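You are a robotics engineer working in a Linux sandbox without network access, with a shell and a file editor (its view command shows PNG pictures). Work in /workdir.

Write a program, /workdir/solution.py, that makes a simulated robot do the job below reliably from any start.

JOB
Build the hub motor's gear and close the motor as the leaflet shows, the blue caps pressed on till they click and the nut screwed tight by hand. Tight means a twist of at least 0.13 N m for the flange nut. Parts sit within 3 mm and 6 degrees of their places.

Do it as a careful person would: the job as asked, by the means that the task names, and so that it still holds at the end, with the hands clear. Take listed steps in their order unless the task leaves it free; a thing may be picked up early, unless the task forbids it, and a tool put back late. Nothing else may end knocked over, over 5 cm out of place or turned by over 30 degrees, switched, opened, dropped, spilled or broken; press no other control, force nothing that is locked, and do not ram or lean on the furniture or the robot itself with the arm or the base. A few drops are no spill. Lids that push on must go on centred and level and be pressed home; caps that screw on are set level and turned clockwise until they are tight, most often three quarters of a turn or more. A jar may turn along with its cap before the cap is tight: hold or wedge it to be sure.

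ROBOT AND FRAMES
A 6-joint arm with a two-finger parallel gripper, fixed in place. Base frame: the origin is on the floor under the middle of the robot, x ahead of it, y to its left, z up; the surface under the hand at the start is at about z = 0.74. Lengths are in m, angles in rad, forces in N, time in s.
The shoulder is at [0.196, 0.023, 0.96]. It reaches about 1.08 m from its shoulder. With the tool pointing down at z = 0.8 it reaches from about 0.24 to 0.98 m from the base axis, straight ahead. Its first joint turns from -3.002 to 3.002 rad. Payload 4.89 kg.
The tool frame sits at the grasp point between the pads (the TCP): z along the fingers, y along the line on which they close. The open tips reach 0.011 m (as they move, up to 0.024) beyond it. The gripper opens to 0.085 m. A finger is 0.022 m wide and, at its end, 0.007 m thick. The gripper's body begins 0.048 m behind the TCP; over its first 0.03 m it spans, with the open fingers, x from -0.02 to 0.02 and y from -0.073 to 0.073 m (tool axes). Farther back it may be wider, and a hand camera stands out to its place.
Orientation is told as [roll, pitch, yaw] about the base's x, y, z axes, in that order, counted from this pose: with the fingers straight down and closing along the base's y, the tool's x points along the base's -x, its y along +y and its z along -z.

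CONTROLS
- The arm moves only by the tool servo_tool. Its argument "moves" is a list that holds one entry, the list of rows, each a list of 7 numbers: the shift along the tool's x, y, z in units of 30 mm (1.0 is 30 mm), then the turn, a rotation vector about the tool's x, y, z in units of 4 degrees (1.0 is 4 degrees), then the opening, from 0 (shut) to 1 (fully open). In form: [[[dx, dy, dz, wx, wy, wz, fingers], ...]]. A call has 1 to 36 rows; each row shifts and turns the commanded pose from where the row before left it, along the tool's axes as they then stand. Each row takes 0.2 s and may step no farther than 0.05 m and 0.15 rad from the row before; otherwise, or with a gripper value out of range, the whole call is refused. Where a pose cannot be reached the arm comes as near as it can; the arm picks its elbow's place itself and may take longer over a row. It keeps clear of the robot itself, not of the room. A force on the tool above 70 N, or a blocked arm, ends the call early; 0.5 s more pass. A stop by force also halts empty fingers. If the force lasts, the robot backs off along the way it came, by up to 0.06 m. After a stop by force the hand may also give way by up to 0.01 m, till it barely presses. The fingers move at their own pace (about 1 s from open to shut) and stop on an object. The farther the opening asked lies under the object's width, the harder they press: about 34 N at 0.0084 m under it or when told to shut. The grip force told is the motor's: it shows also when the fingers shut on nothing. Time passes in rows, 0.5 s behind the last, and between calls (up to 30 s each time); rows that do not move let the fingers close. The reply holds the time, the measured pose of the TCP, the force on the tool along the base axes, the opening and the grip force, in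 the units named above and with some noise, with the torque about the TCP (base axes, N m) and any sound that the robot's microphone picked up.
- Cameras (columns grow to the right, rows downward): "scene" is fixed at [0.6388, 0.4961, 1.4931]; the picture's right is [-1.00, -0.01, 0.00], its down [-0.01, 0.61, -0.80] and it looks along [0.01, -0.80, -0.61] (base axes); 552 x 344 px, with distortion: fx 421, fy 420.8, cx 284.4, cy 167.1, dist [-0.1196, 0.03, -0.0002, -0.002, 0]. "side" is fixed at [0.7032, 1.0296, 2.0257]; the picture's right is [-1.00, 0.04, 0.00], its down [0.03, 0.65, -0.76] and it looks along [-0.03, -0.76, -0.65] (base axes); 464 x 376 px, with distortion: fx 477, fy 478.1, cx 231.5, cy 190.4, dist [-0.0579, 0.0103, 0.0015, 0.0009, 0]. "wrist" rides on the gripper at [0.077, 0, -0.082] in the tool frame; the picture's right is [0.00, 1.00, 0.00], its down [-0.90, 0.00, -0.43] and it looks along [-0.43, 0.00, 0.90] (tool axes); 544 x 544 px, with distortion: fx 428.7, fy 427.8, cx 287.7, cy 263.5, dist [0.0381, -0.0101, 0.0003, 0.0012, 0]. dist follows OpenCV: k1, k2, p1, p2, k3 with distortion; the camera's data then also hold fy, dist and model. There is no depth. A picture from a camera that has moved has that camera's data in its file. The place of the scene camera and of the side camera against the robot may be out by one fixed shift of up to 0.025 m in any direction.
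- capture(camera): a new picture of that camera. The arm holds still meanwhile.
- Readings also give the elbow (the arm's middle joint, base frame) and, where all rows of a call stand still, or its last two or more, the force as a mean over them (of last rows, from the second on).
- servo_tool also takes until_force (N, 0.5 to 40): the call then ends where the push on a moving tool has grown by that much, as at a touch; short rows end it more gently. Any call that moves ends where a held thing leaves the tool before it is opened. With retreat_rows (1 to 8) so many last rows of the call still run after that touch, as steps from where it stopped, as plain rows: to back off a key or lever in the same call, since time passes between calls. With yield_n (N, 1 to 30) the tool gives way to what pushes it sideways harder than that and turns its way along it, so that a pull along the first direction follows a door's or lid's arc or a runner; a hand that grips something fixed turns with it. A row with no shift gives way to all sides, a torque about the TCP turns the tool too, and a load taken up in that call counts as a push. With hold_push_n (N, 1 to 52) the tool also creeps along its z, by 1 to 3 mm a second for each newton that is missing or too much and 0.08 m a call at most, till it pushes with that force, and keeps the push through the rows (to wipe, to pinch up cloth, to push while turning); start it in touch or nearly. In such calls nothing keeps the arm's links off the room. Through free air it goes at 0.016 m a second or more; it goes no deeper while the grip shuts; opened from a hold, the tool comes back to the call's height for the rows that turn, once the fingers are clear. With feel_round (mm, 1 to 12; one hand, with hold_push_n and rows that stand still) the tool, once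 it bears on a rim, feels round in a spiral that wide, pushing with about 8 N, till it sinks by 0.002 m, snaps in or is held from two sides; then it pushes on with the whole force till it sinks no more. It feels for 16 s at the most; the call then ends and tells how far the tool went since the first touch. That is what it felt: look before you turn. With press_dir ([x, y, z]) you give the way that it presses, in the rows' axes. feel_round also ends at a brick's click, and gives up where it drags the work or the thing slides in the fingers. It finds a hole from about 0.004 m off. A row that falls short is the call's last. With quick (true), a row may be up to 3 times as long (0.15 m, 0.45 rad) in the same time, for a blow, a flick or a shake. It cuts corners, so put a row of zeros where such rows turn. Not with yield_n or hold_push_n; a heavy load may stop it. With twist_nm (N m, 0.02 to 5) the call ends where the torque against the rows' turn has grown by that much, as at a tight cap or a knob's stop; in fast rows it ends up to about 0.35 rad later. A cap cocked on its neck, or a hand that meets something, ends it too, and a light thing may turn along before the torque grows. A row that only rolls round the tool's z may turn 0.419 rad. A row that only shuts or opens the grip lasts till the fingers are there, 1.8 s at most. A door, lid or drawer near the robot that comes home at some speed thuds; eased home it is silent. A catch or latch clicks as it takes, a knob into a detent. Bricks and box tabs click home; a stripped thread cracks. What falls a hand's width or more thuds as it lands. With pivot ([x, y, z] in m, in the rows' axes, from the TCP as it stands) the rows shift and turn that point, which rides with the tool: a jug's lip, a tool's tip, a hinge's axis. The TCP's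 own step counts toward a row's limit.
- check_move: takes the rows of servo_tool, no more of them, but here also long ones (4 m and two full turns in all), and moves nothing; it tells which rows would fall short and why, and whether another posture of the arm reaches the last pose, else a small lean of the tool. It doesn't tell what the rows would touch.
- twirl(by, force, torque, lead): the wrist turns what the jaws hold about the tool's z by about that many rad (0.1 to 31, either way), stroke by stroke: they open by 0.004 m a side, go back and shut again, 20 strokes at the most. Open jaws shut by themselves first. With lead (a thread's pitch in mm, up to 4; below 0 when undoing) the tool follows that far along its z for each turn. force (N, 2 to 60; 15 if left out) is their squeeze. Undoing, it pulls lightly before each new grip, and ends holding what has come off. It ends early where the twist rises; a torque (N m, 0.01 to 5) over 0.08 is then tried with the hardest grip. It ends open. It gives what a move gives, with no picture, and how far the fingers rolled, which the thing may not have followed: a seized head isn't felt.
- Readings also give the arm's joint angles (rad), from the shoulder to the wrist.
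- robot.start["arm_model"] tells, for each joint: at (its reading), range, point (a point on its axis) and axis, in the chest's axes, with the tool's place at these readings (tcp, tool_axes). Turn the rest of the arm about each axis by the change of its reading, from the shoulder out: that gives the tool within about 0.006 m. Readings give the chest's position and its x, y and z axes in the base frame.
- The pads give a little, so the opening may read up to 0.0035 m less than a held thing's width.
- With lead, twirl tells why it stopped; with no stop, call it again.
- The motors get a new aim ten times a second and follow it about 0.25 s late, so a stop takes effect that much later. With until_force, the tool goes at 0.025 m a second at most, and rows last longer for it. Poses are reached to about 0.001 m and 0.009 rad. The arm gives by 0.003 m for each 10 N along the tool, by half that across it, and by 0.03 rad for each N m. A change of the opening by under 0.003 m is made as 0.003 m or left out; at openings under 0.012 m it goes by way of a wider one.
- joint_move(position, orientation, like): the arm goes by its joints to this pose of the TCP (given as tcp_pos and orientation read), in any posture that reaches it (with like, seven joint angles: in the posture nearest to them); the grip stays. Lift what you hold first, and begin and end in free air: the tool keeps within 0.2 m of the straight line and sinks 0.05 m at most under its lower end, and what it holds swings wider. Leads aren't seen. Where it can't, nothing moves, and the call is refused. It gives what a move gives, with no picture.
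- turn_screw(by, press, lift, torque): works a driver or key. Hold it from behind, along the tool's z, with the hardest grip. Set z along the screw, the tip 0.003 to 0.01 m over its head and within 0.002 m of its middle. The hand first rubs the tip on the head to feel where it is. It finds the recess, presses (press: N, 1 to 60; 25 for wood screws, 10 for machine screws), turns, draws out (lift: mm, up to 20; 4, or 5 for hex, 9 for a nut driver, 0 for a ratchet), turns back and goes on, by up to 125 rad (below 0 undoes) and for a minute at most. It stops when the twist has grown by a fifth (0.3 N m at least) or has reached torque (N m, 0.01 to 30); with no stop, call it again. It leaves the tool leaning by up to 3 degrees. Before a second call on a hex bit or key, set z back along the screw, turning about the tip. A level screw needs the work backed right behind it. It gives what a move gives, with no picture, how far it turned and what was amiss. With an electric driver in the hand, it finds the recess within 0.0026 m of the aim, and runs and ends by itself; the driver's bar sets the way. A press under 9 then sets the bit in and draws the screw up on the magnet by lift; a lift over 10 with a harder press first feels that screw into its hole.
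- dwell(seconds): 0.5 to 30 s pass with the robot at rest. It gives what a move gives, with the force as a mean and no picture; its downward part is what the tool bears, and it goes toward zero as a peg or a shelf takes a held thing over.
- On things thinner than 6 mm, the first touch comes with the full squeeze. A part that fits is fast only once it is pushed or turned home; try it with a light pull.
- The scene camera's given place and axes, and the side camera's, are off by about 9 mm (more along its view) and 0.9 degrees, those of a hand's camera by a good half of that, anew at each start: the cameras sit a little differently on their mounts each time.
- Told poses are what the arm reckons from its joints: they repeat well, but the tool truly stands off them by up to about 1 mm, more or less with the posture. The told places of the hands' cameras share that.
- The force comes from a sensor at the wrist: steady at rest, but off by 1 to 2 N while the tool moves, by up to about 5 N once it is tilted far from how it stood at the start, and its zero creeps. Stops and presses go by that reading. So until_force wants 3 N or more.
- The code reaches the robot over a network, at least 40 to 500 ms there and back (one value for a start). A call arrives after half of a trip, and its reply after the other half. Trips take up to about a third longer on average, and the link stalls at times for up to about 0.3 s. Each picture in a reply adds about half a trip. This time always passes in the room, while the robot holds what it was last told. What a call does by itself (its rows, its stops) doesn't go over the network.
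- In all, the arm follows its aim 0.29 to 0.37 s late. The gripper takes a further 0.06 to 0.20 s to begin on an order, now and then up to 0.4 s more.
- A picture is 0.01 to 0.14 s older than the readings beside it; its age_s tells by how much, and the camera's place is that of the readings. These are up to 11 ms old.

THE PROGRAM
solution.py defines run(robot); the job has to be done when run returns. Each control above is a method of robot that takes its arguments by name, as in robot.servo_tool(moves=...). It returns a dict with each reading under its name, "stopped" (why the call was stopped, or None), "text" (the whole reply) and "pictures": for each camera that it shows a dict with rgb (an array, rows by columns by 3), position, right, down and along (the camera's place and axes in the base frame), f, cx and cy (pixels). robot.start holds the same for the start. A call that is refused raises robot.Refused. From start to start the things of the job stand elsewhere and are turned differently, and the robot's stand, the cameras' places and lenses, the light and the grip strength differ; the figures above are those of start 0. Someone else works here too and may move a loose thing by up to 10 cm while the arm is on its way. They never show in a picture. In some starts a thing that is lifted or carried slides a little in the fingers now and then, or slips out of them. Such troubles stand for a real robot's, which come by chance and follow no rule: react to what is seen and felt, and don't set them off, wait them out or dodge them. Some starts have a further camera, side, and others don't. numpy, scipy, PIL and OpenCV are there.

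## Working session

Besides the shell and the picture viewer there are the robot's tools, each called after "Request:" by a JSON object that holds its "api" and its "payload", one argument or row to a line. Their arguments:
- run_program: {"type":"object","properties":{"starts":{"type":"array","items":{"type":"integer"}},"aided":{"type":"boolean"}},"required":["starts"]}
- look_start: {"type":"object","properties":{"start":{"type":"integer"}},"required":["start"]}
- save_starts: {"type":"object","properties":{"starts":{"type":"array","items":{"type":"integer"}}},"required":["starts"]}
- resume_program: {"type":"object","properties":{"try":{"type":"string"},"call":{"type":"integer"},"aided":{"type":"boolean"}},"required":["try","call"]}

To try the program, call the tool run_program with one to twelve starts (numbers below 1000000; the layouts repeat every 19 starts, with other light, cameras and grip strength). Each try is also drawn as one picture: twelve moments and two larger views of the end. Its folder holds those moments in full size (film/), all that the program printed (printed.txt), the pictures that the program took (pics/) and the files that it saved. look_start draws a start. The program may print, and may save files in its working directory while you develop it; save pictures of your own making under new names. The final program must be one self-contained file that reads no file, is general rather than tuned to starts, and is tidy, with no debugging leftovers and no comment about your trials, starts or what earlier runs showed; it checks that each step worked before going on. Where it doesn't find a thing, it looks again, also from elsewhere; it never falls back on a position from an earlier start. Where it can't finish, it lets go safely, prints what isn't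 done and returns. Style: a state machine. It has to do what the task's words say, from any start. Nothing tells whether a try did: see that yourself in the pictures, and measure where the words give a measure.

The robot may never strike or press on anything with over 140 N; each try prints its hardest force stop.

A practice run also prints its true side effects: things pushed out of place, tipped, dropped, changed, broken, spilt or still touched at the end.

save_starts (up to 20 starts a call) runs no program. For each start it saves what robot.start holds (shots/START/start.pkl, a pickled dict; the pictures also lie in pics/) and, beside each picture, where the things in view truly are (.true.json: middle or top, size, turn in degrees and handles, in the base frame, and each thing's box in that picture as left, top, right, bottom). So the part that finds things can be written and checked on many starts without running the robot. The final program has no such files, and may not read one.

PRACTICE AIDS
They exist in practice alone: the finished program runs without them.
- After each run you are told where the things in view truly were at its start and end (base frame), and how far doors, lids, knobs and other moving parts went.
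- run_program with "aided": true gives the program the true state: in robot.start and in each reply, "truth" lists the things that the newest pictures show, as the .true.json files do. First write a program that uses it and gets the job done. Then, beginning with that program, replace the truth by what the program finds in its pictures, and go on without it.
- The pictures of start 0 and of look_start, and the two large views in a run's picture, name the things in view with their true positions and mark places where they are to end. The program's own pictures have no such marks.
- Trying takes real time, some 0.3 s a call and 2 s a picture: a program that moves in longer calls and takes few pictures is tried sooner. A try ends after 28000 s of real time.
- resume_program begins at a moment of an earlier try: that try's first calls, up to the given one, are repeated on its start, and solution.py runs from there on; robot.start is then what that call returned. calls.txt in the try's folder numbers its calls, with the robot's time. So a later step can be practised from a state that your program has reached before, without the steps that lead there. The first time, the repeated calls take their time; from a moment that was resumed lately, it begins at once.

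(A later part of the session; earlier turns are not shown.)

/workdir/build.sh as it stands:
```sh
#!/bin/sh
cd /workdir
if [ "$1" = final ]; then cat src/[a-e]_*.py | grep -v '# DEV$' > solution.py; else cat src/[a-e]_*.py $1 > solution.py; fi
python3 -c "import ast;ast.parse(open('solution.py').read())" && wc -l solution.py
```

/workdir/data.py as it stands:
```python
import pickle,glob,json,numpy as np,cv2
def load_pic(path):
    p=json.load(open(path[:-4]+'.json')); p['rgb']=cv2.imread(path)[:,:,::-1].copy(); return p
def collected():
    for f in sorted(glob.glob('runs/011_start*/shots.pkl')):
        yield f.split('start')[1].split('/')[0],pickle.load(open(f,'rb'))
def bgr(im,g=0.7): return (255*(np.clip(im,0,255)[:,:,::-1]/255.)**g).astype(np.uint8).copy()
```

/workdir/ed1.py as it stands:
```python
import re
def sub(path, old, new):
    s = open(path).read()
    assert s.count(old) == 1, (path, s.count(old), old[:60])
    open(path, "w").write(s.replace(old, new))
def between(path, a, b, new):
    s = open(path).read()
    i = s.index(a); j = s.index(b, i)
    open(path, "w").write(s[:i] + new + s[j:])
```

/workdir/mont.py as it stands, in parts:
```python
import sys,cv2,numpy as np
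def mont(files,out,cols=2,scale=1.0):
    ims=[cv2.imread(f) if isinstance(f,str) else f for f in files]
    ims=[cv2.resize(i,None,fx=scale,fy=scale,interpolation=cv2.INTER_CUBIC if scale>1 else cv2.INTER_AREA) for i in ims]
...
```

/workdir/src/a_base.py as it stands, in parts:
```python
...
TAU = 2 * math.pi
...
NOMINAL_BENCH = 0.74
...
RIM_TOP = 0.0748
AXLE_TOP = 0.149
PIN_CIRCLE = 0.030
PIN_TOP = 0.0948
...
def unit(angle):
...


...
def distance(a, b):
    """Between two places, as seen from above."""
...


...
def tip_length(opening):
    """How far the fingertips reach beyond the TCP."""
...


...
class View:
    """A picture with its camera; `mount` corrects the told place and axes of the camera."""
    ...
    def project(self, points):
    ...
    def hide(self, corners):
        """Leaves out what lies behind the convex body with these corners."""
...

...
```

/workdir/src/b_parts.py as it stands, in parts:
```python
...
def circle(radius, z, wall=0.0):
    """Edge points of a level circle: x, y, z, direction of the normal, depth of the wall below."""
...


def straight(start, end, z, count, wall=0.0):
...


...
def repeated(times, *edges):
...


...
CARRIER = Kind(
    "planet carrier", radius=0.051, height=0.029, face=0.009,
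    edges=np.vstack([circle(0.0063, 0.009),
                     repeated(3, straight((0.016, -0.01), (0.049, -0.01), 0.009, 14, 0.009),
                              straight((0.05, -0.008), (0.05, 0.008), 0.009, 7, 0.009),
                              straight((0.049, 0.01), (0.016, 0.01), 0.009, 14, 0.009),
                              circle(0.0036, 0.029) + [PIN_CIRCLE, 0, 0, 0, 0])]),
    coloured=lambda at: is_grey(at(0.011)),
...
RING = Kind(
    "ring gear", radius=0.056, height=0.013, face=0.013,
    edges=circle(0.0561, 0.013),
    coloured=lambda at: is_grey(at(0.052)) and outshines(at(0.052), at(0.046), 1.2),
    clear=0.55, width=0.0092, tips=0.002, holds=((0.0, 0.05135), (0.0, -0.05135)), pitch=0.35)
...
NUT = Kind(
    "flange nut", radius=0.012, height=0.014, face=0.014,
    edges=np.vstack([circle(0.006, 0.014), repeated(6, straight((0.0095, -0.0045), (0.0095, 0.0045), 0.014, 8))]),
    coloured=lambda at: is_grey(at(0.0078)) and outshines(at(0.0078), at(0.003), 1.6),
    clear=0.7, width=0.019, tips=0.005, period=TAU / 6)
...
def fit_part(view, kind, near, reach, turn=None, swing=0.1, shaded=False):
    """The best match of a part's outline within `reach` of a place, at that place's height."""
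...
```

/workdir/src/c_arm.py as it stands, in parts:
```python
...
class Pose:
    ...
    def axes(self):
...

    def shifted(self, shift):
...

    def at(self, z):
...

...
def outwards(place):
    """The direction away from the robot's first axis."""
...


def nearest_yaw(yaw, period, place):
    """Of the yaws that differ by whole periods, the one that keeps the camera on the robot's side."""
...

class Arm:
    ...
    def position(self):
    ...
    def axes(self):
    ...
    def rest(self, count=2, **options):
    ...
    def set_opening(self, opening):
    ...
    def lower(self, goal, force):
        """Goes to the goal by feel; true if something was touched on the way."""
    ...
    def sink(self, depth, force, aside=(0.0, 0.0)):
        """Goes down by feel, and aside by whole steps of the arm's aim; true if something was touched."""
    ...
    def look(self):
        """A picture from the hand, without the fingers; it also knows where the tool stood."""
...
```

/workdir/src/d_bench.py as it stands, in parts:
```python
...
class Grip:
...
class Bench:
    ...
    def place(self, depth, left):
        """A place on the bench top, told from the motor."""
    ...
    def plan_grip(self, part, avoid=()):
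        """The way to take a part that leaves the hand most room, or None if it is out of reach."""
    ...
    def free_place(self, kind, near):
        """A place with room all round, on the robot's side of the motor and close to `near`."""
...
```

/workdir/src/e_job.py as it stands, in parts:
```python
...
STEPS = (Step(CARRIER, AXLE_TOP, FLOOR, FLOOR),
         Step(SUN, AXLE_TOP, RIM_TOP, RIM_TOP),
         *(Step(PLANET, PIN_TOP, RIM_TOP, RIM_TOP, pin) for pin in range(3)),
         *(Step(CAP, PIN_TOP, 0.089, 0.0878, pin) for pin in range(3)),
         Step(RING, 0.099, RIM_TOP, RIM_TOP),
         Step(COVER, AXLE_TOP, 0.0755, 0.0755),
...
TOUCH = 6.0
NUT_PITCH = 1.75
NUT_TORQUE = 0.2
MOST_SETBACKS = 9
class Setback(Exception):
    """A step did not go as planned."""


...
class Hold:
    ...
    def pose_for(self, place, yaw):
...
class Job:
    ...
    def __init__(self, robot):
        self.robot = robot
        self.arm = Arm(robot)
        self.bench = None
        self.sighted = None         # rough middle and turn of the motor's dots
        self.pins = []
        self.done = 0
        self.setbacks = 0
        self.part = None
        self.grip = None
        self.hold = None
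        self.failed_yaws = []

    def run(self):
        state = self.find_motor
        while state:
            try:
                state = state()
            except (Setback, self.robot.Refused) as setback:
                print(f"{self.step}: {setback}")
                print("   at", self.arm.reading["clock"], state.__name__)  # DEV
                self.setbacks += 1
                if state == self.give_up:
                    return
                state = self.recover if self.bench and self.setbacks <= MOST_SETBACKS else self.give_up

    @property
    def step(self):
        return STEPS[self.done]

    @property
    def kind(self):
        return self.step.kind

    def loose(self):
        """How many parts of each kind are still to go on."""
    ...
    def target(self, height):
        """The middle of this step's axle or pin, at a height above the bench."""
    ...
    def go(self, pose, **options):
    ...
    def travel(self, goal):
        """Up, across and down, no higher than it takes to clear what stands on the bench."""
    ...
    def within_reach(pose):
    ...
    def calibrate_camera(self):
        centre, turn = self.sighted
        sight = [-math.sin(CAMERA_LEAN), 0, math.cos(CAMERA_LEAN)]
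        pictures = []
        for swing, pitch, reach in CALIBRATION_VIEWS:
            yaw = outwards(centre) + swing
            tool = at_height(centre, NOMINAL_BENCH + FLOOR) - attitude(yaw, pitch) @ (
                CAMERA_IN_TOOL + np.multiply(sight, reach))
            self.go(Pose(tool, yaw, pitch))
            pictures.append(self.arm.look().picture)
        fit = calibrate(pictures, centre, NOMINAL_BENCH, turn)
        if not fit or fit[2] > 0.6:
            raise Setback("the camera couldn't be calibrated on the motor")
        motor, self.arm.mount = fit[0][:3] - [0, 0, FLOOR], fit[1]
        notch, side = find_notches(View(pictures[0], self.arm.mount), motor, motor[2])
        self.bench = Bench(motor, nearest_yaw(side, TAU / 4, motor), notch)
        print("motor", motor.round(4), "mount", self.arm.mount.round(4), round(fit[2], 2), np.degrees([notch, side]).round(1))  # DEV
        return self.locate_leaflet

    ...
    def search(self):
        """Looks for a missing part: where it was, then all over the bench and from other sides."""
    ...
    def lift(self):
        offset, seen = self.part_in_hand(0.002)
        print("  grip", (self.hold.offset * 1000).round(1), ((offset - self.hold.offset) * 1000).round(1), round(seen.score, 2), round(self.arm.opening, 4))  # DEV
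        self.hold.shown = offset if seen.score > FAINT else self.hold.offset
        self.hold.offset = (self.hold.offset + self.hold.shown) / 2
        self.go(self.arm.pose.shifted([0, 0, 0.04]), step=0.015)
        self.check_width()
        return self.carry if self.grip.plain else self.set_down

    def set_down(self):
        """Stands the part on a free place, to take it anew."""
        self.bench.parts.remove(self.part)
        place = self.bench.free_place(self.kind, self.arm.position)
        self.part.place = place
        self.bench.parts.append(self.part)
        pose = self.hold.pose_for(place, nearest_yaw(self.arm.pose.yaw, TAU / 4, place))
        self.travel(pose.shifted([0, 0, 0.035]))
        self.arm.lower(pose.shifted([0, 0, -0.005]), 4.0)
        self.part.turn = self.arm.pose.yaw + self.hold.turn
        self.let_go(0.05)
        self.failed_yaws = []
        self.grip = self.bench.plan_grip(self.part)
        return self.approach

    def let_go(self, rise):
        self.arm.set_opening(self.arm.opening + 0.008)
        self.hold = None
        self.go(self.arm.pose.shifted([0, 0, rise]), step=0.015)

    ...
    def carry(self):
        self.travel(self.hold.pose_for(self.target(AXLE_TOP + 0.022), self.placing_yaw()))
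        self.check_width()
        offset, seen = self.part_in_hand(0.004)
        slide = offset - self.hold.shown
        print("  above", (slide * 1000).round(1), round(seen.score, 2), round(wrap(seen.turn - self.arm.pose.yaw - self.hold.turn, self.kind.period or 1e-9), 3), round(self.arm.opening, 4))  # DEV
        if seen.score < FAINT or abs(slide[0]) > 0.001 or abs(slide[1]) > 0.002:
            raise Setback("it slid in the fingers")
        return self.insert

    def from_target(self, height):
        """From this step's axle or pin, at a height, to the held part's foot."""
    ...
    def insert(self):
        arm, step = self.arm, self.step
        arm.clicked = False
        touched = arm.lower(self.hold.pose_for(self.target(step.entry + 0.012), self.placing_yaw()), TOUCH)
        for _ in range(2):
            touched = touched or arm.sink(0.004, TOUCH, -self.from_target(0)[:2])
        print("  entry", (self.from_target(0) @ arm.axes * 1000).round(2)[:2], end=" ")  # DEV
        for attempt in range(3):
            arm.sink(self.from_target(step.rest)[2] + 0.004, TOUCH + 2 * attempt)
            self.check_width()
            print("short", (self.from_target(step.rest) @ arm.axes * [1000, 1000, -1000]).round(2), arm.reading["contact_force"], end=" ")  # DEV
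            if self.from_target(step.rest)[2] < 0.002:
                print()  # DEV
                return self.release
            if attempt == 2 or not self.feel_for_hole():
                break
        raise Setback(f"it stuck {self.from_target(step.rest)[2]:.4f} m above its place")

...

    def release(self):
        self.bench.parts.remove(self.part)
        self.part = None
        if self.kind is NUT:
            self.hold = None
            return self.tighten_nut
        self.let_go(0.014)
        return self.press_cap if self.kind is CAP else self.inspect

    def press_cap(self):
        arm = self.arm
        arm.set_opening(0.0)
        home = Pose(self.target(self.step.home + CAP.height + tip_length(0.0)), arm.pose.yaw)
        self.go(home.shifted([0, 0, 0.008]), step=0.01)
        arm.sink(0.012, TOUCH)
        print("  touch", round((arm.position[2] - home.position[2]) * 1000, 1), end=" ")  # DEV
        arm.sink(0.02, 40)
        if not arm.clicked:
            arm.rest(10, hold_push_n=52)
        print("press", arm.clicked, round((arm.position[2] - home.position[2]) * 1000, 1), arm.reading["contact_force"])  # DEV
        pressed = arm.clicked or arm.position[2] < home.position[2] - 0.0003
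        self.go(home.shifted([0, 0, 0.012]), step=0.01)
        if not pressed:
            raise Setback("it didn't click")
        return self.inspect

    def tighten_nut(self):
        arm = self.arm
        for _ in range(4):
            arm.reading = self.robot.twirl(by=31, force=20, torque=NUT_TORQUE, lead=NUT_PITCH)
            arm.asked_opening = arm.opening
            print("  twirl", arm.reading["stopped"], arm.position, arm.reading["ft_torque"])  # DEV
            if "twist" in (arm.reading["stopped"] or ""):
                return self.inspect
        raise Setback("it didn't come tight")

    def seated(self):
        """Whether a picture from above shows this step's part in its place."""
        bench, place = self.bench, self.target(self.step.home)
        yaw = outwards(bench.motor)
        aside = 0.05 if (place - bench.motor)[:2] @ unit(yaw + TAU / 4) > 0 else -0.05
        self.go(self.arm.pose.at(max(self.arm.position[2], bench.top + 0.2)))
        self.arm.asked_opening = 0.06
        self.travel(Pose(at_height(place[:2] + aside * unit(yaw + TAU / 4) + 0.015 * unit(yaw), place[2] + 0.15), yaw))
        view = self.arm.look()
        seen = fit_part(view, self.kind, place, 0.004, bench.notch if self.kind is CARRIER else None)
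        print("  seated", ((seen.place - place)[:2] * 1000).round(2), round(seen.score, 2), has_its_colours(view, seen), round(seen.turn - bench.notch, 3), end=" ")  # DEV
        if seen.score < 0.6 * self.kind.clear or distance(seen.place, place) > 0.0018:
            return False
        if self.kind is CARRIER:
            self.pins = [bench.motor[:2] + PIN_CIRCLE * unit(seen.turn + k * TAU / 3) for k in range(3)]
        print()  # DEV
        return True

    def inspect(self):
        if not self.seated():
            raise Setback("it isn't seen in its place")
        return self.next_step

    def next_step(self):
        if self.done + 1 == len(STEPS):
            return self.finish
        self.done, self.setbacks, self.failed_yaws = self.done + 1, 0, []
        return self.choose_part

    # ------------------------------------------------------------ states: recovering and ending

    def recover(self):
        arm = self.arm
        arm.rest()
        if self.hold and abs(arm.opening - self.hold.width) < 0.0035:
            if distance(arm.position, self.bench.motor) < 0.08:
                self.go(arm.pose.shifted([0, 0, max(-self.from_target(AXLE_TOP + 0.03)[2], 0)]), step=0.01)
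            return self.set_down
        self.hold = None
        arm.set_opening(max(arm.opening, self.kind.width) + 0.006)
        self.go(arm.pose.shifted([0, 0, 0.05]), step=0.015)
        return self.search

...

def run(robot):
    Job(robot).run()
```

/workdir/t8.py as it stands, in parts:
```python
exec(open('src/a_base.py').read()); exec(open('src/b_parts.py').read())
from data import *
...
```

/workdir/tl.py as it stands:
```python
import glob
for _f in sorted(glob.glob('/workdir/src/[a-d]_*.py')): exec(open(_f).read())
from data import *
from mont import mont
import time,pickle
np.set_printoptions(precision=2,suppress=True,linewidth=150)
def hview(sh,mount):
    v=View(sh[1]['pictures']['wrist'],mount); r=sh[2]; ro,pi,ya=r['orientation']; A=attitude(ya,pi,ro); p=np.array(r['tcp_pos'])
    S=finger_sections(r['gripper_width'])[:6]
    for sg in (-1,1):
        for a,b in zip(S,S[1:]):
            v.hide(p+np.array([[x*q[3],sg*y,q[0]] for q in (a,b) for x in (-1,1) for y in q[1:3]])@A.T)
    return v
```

View /workdir/v/a.png

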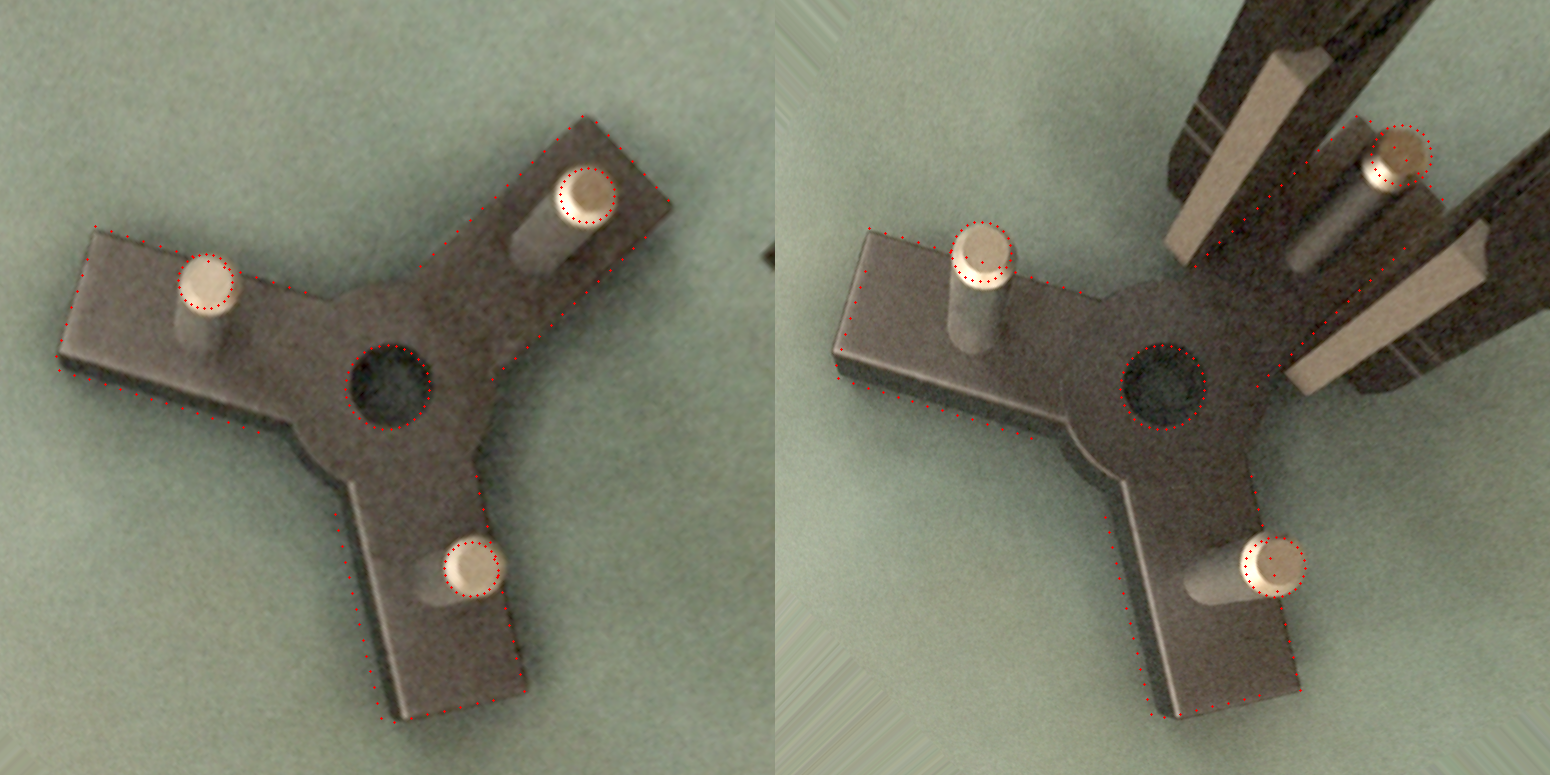

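```bash
cd /workdir && cat > t21.py <<'EOF'
exec(open('tl.py').read())
import re,dataclasses
def runinfo(d):
    t=open(d+'/printed.txt').read()
    m=re.search(r'motor \[(.*?)\] mount \[(.*?)\]',t,re.S)
    return np.array(m[1].split(),float),np.array(m[2].split(),float)
car={'38':(0.828,-0.262,-133),'43':(0.846,-0.201,101),'50':(0.879,-0.203,-46)}
sets=[]
for s,(x,y,t) in car.items():
    d=f'runs/016_start{s}'; motor,mount=runinfo(d)
    vs=[]
    for f in sorted(glob.glob(d+'/pics/0[0-5]*_wrist.png')):
        v=View(load_pic(f),mount)
        c=np.array([x,y,motor[2]])
        px=v.project(c+[0,0,0.009])
        if not (70<px[0]<470 and 60<px[1]<330): continue
        r=fit_part(v,CARRIER,c,0.012,None)
        if r.score>0.3: vs.append((v,r)); print(s,f[-13:],(r.place-c)[:2]*1000,round(r.turn,3),round(r.score,2),v.origin-c)
    sets.append(vs)
pickle.dump(0,open('/tmp/x','wb'))
def model(p):
    face,wall,hw,L,hole,pr,pz,hub=p
    return dataclasses.replace(CARRIER,face=face,edges=np.vstack([circle(hole,hub),
       repeated(3, straight((0.016,-hw),(0.049,-hw),face,14,wall),straight((L,-0.008),(L,0.008),face,7,wall),
          straight((0.049,hw),(0.016,hw),face,14,wall),circle(pr,pz)+[PIN_CIRCLE,0,0,0,0])]))
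def ev(p,verbose=False):
    k=model(p); sc=[];dev=[]
    for vs in sets:
        rs=[fit_part(v,k,r.place,0.002,r.turn,0.03) for v,r in vs]
        sc+=[r.score for r in rs]
        P=np.array([r.place[:2] for r in rs]); dev+=list(np.linalg.norm(P-P.mean(0),axis=1))
    return np.mean(sc),np.mean(dev)*1000
p=np.array([0.009,0.009,0.01,0.05,0.0063,0.0036,0.029,0.009])
print(ev(p))
steps=[0.001,0.001,0.0003,0.0004,0.0002,0.0003,0.001,0.001]
for it in range(2):
  for i,st in enumerate(steps):
    res=[]
    for k in (-2,-1,0,1,2):
        q=p.copy(); q[i]+=k*st; res.append(ev(q))
    print(i,p[i],[(round(a,3),round(b,2)) for a,b in res])
    p[i]+=(np.argmax([a-0.05*b for a,b in res])-2)*st
print(p*1000,ev(p))
EOF
time python3 t21.py
```

```text
38 005_wrist.png [-6.4  5.6] -0.746 0.69 [-0.26  0.02  0.44]
38 010_wrist.png [-6.   5.2] -0.746 0.48 [-0.33  0.03  0.25]
38 027_wrist.png [-6.4  5.2] -0.746 0.66 [-0.13 -0.06  0.34]
38 031_wrist.png [-6.13  5.47] -0.746 0.68 [-0.15 -0.06  0.46]
38 035_wrist.png [-6.67  5.6 ] -0.746 0.65 [-0.09 -0.01  0.42]
38 046_wrist.png [-6.4   5.73] -0.741 0.67 [-0.25  0.14  0.42]
38 053_wrist.png [-6.27  5.07] -0.741 0.48 [-0.04  0.04  0.18]
43 035_wrist.png [6.93 1.07] -0.862 0.61 [-0.2   0.02  0.42]
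43 039_wrist.png [7.6  1.87] -0.858 0.7 [-0.05  0.17  0.42]
43 053_wrist.png [7.73 1.73] -0.862 0.46 [-0.02  0.04  0.18]
50 005_wrist.png [-6.93 -6.4 ] 0.767 0.6 [-0.34 -0.03  0.44]
50 035_wrist.png [-6. -6.] 0.776 0.61 [-0.15 -0.04  0.42]
50 039_wrist.png [-6.13 -5.33] 0.763 0.68 [-0.08  0.12  0.42]
50 054_wrist.png [-6. -6.] 0.776 0.5 [-0.05 -0.04  0.18]
(np.float64(0.6066418153569567), np.float64(0.4772077499395205))
0 0.009 [(np.float64(0.554), np.float64(0.48)), (np.float64(0.586), np.float64(0.41)), (np.float64(0.607), np.float64(0.48)), (np.float64(0.621), np.float64(0.55)), (np.float64(0.622), np.float64(0.69))]
1 0.009 [(np.float64(0.628), np.float64(0.62)), (np.float64(0.628), np.float64(0.6)), (np.float64(0.621), np.float64(0.55)), (np.float64(0.608), np.float64(0.54)), (np.float64(0.594), np.float64(0.58))]
2 0.01 [(np.float64(0.609), np.float64(0.58)), (np.float64(0.623), np.float64(0.57)), (np.float64(0.628), np.float64(0.6)), (np.float64(0.624), np.float64(0.62)), (np.float64(0.614), np.float64(0.66))]
3 0.05 [(np.float64(0.619), np.float64(0.6)), (np.float64(0.627), np.float64(0.6)), (np.float64(0.628), np.float64(0.6)), (np.float64(0.623), np.float64(0.61)), (np.float64(0.615), np.float64(0.61))]
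4 0.0063 [(np.float64(0.622), np.float64(0.61)), (np.float64(0.626), np.float64(0.61)), (np.float64(0.628), np.float64(0.6)), (np.float64(0.627), np.float64(0.62)), (np.float64(0.623), np.float64(0.61))]
5 0.0036 [(np.float64(0.593), np.float64(0.76)), (np.float64(0.609), np.float64(0.66)), (np.float64(0.628), np.float64(0.6)), (np.float64(0.634), np.float64(0.59)), (np.float64(0.623), np.float64(0.55))]
6 0.029 [(np.float64(0.647), np.float64(0.43)), (np.float64(0.65), np.float64(0.48)), (np.float64(0.634), np.float64(0.59)), (np.float64(0.598), np.float64(0.73)), (np.float64(0.55), np.float64(0.71))]
7 0.009 [(np.float64(0.617), np.float64(0.49)), (np.float64(0.635), np.float64(0.48)), (np.float64(0.65), np.float64(0.48)), (np.float64(0.658), np.float64(0.53)), (np.float64(0.658), np.float64(0.55))]
0 0.009999999999999998 [(np.float64(0.646), np.float64(0.37)), (np.float64(0.661), np.float64(0.43)), (np.float64(0.658), np.float64(0.53)), (np.float64(0.644), np.float64(0.61)), (np.float64(0.62), np.float64(0.66))]
1 0.008 [(np.float64(0.653), np.float64(0.52)), (np.float64(0.661), np.float64(0.45)), (np.float64(0.661), np.float64(0.43)), (np.float64(0.654), np.float64(0.39)), (np.float64(0.639), np.float64(0.39))]
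2 0.01 [(np.float64(0.641), np.float64(0.44)), (np.float64(0.655), np.float64(0.41)), (np.float64(0.661), np.float64(0.43)), (np.float64(0.657), np.float64(0.43)), (np.float64(0.648), np.float64(0.43))]
3 0.05 [(np.float64(0.646), np.float64(0.4)), (np.float64(0.656), np.float64(0.44)), (np.float64(0.661), np.float64(0.43)), (np.float64(0.658), np.float64(0.42)), (np.float64(0.65), np.float64(0.42))]
4 0.0063 [(np.float64(0.655), np.float64(0.41)), (np.float64(0.66), np.float64(0.41)), (np.float64(0.661), np.float64(0.43)), (np.float64(0.659), np.float64(0.43)), (np.float64(0.653), np.float64(0.42))]
5 0.0039 [(np.float64(0.635), np.float64(0.45)), (np.float64(0.655), np.float64(0.44)), (np.float64(0.661), np.float64(0.43)), (np.float64(0.65), np.float64(0.41)), (np.float64(0.622), np.float64(0.4))]
6 0.028 [(np.float64(0.647), np.float64(0.35)), (np.float64(0.662), np.float64(0.37)), (np.float64(0.661), np.float64(0.43)), (np.float64(0.638), np.float64(0.51)), (np.float64(0.592), np.float64(0.52))]
7 0.009999999999999998 [(np.float64(0.654), np.float64(0.36)), (np.float64(0.662), np.float64(0.36)), (np.float64(0.662), np.float64(0.37)), (np.float64(0.654), np.float64(0.37)), (np.float64(0.642), np.float64(0.35))]
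[ 9.   8.  10.  50.   6.3  3.9 27.   9. ] (np.float64(0.6624766205420822), np.float64(0.3559271487202175))
real	0m27.962s
user	0m25.435s
sys	0m2.684s
```

```bash
cd /workdir && cat > ed2.py <<'EOF'
from ed1 import *
B = "src/b_parts.py"
sub(B, '''straight((0.016, -0.01), (0.049, -0.01), 0.009, 14, 0.009)''', '''straight((0.016, -0.01), (0.049, -0.01), 0.009, 14, 0.008)''')
sub(B, '''straight((0.05, -0.008), (0.05, 0.008), 0.009, 7, 0.009)''', '''straight((0.05, -0.008), (0.05, 0.008), 0.009, 7, 0.008)''')
sub(B, '''straight((0.049, 0.01), (0.016, 0.01), 0.009, 14, 0.009)''', '''straight((0.049, 0.01), (0.016, 0.01), 0.009, 14, 0.008)''')
sub(B, "circle(0.0036, 0.029) + [PIN", "circle(0.0039, 0.027) + [PIN")
sub("src/a_base.py", "AXLE_TOP = 0.149\n", "AXLE_RADIUS = 0.006\nAXLE_TOP = 0.149\n")
J = "src/e_job.py"
sub(J, '''    """A step did not go as planned."""
''', '''    """A step did not go as planned; `retry` is the state to go on with, if not the usual recovery."""

    def __init__(self, what, retry=None):
        super().__init__(what)
        self.retry = retry
''')
between(J, "                self.setbacks += 1\n", "    @property\n    def step", '''                self.setbacks += 1
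                if state == self.give_up:
                    return
                state = getattr(setback, "retry", None) or self.recover
                if self.setbacks > MOST_SETBACKS:
                    state = self.give_up

''')
sub(J, "yaw = outwards(centre) + swing\n", "yaw = outwards(centre) + swing + 0.1 * (self.setbacks % 3)\n")
sub(J, '''        self.hold.offset = (self.hold.offset + self.hold.shown) / 2
''', '''        self.hold.offset = self.hold.shown + np.clip((self.hold.offset - self.hold.shown) / 2, -0.0005, 0.0005)
''')
between(J, "    def set_down(self):", "    def let_go(self", '''    def set_down(self):
        """Stands the part on a free place, to take it anew."""
        self.stand_aside()
        self.failed_yaws = []
        self.grip = self.bench.plan_grip(self.part)
        return self.approach

    def stand_aside(self):
        self.bench.parts.remove(self.part)
        self.part.place = self.bench.free_place(self.kind, self.arm.position)
        self.bench.parts.append(self.part)
        pose = self.hold.pose_for(self.part.place, nearest_yaw(self.arm.pose.yaw, TAU / 4, self.part.place))
        self.travel(pose.shifted([0, 0, 0.035]))
        self.arm.lower(pose.shifted([0, 0, -0.005]), 4.0)
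        self.part.turn = self.arm.pose.yaw + self.hold.turn
        self.let_go(0.05)

''')
sub(J, "abs(slide[0]) > 0.001 or abs(slide[1]) > 0.002", "abs(slide[0]) > 0.0012 or abs(slide[1]) > 0.003")
between(J, "            if self.from_target(step.rest)[2] < 0.002:", "    def release(self):", '''            short = self.from_target(step.rest)[2]
            if short < 0.002:
                print()  # DEV
                return self.release
            if attempt < 2:
                arm.rest(5, hold_push_n=8, feel_round=3, press_dir=list(-arm.axes[2]))
                print("felt", arm.clicked, (arm.reading["stopped"] or "")[:8], end=" ")  # DEV
            if self.from_target(step.rest)[2] > short - 0.001:
                break
        raise Setback(f"it stuck {short:.4f} m above its place")

''')
sub(J, '''raise Setback("it didn't click")''', '''raise Setback("it didn't click", self.press_cap)''')
between(J, "    def tighten_nut(self):", "    def next_step(self):", '''    def tighten_nut(self):
        arm = self.arm
        for _ in range(4):
            arm.reading = self.robot.twirl(by=31, force=20, torque=NUT_TORQUE, lead=NUT_PITCH)
            arm.asked_opening = arm.opening
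            print("  twirl", arm.reading["stopped"], arm.position, arm.reading["ft_torque"], "crack" in arm.reading["text"], arm.opening)  # DEV
            if "twist" in (arm.reading["stopped"] or ""):
                return self.gauge_nut
        raise Setback("it didn't come tight", self.give_up)

    def gauge_nut(self):
        """Feels for the top of the nut, with the fingers either side of the axle."""
        arm, opening = self.arm, 2 * AXLE_RADIUS + 0.003
        home = Pose(self.target(self.step.home + NUT.height + tip_length(opening)), arm.pose.yaw)
        self.go(home.shifted([0, 0, 0.016]), step=0.01)
        arm.set_opening(opening)
        arm.sink(0.02, TOUCH)
        proud = arm.position[2] - home.position[2]
        print("  nut proud", round(proud * 1000, 1))  # DEV
        self.go(home.shifted([0, 0, 0.016]), step=0.01)
        if proud > 0.002:
            arm.set_opening(2 * NUT.radius + 0.008)
            self.go(home.shifted([0, 0, proud + NUT.tips - NUT.height]), step=0.005)
            raise Setback(f"it is tight {proud:.4f} m above its place", self.tighten_nut)
        return self.inspect

    def seen_on_motor(self):
        """This step's part as pictures from above show it near its place, or None."""
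        bench, place = self.bench, self.target(self.step.home)
        ahead = outwards(bench.motor)
        side = 1 if (place - bench.motor)[:2] @ unit(ahead + TAU / 4) > 0 else -1
        self.go(self.arm.pose.at(max(self.arm.position[2], bench.top + 0.2)))
        self.arm.asked_opening = 0.06
        for swing, aside in ((0.0, 0.05), (-1.0, 0.0), (0.8, 0.03)):
            yaw = ahead + side * swing
            self.travel(Pose(place + [*(side * aside * unit(yaw + TAU / 4) + 0.015 * unit(yaw)), 0.15], yaw))
            view = self.arm.look()
            if self.kind is not NUT:
                view.hide(bench.motor + np.vstack([circle(AXLE_RADIUS, z)[:, :3] for z in (
                    self.step.home + self.kind.height, AXLE_TOP)]))
            seen = fit_part(view, self.kind, place, 0.005, bench.notch if self.kind is CARRIER else None)
            print("  seated", ((seen.place - place)[:2] * 1000).round(2), round(seen.score, 2), round(seen.turn - bench.notch, 3))  # DEV
            if seen.score > 0.6 * self.kind.clear and (self.kind is RING or distance(seen.place, place) < 0.0025):
                return seen
        return None

    def inspect(self):
        seen = self.seen_on_motor()
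        if not seen:
            raise Setback("it isn't seen in its place")
        if self.kind is CARRIER:
            self.pins = [self.bench.motor[:2] + PIN_CIRCLE * unit(seen.turn + k * TAU / 3) for k in range(3)]
        if self.kind is RING and distance(seen.place, self.bench.motor) > min(0.0016 + 0.0003 * self.setbacks, 0.0025):
            self.part = seen
            self.bench.parts.append(seen)
            raise Setback("it lies off centre", self.retake)
        return self.next_step

    def retake(self):
        """Goes back to take a part off the motor, the way it was put on."""
        hold, yaw = self.last_placing
        self.grip = Grip(hold.pose_for(self.part.place, yaw), self.kind.width + 0.009, 0.0, True)
        self.arm.asked_opening = self.grip.opening
        self.travel(self.grip.pose.shifted([0, 0, 0.1]))
        return self.take

''')
sub(J, '''        self.bench.parts.remove(self.part)
        self.part = None
        if self.kind is NUT:''', '''        self.bench.parts.remove(self.part)
        self.part, self.last_placing = None, (self.hold, self.arm.pose.yaw)
        if self.kind is NUT:''')
sub(J, "        self.hold = None\n        self.failed_yaws = []\n\n    def run", "        self.hold = None\n        self.last_placing = None    # the hold and the yaw\n        self.failed_yaws = []\n\n    def run")
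between(J, "    def recover(self):", "def run(robot):", '''    def draw_back(self):
        """Lifts the hand out of whatever it met; true if it still holds the part."""
        arm = self.arm
        arm.rest()
        if self.hold and abs(arm.opening - self.hold.width) < 0.0035:
            if distance(arm.position, self.bench.motor) < 0.08:
                self.go(arm.pose.shifted([0, 0, max(-self.from_target(AXLE_TOP + 0.03)[2], 0)]), step=0.01)
            return True
        self.hold = None
        arm.set_opening(max(arm.opening, self.kind.width) + 0.006)
        self.go(arm.pose.shifted([0, 0, 0.05]), step=0.015)
        return False

    def recover(self):
        if self.draw_back():
            return self.set_down
        return self.search if self.bench else self.find_motor

    def finish(self):
        self.go(self.arm.pose.shifted([0, 0, 0.08]))
        print("The gear is built and the motor is closed.")

    def give_up(self):
        print("Not done:", ", ".join(str(step) for step in STEPS[self.done:]))
        if self.draw_back():
            self.stand_aside()
        self.go(self.within_reach(self.arm.pose.at(max(self.arm.position[2], NOMINAL_BENCH + 0.25))))


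''')
EOF
python3 ed2.py && ./build.sh
```

```text
1315 solution.py
```

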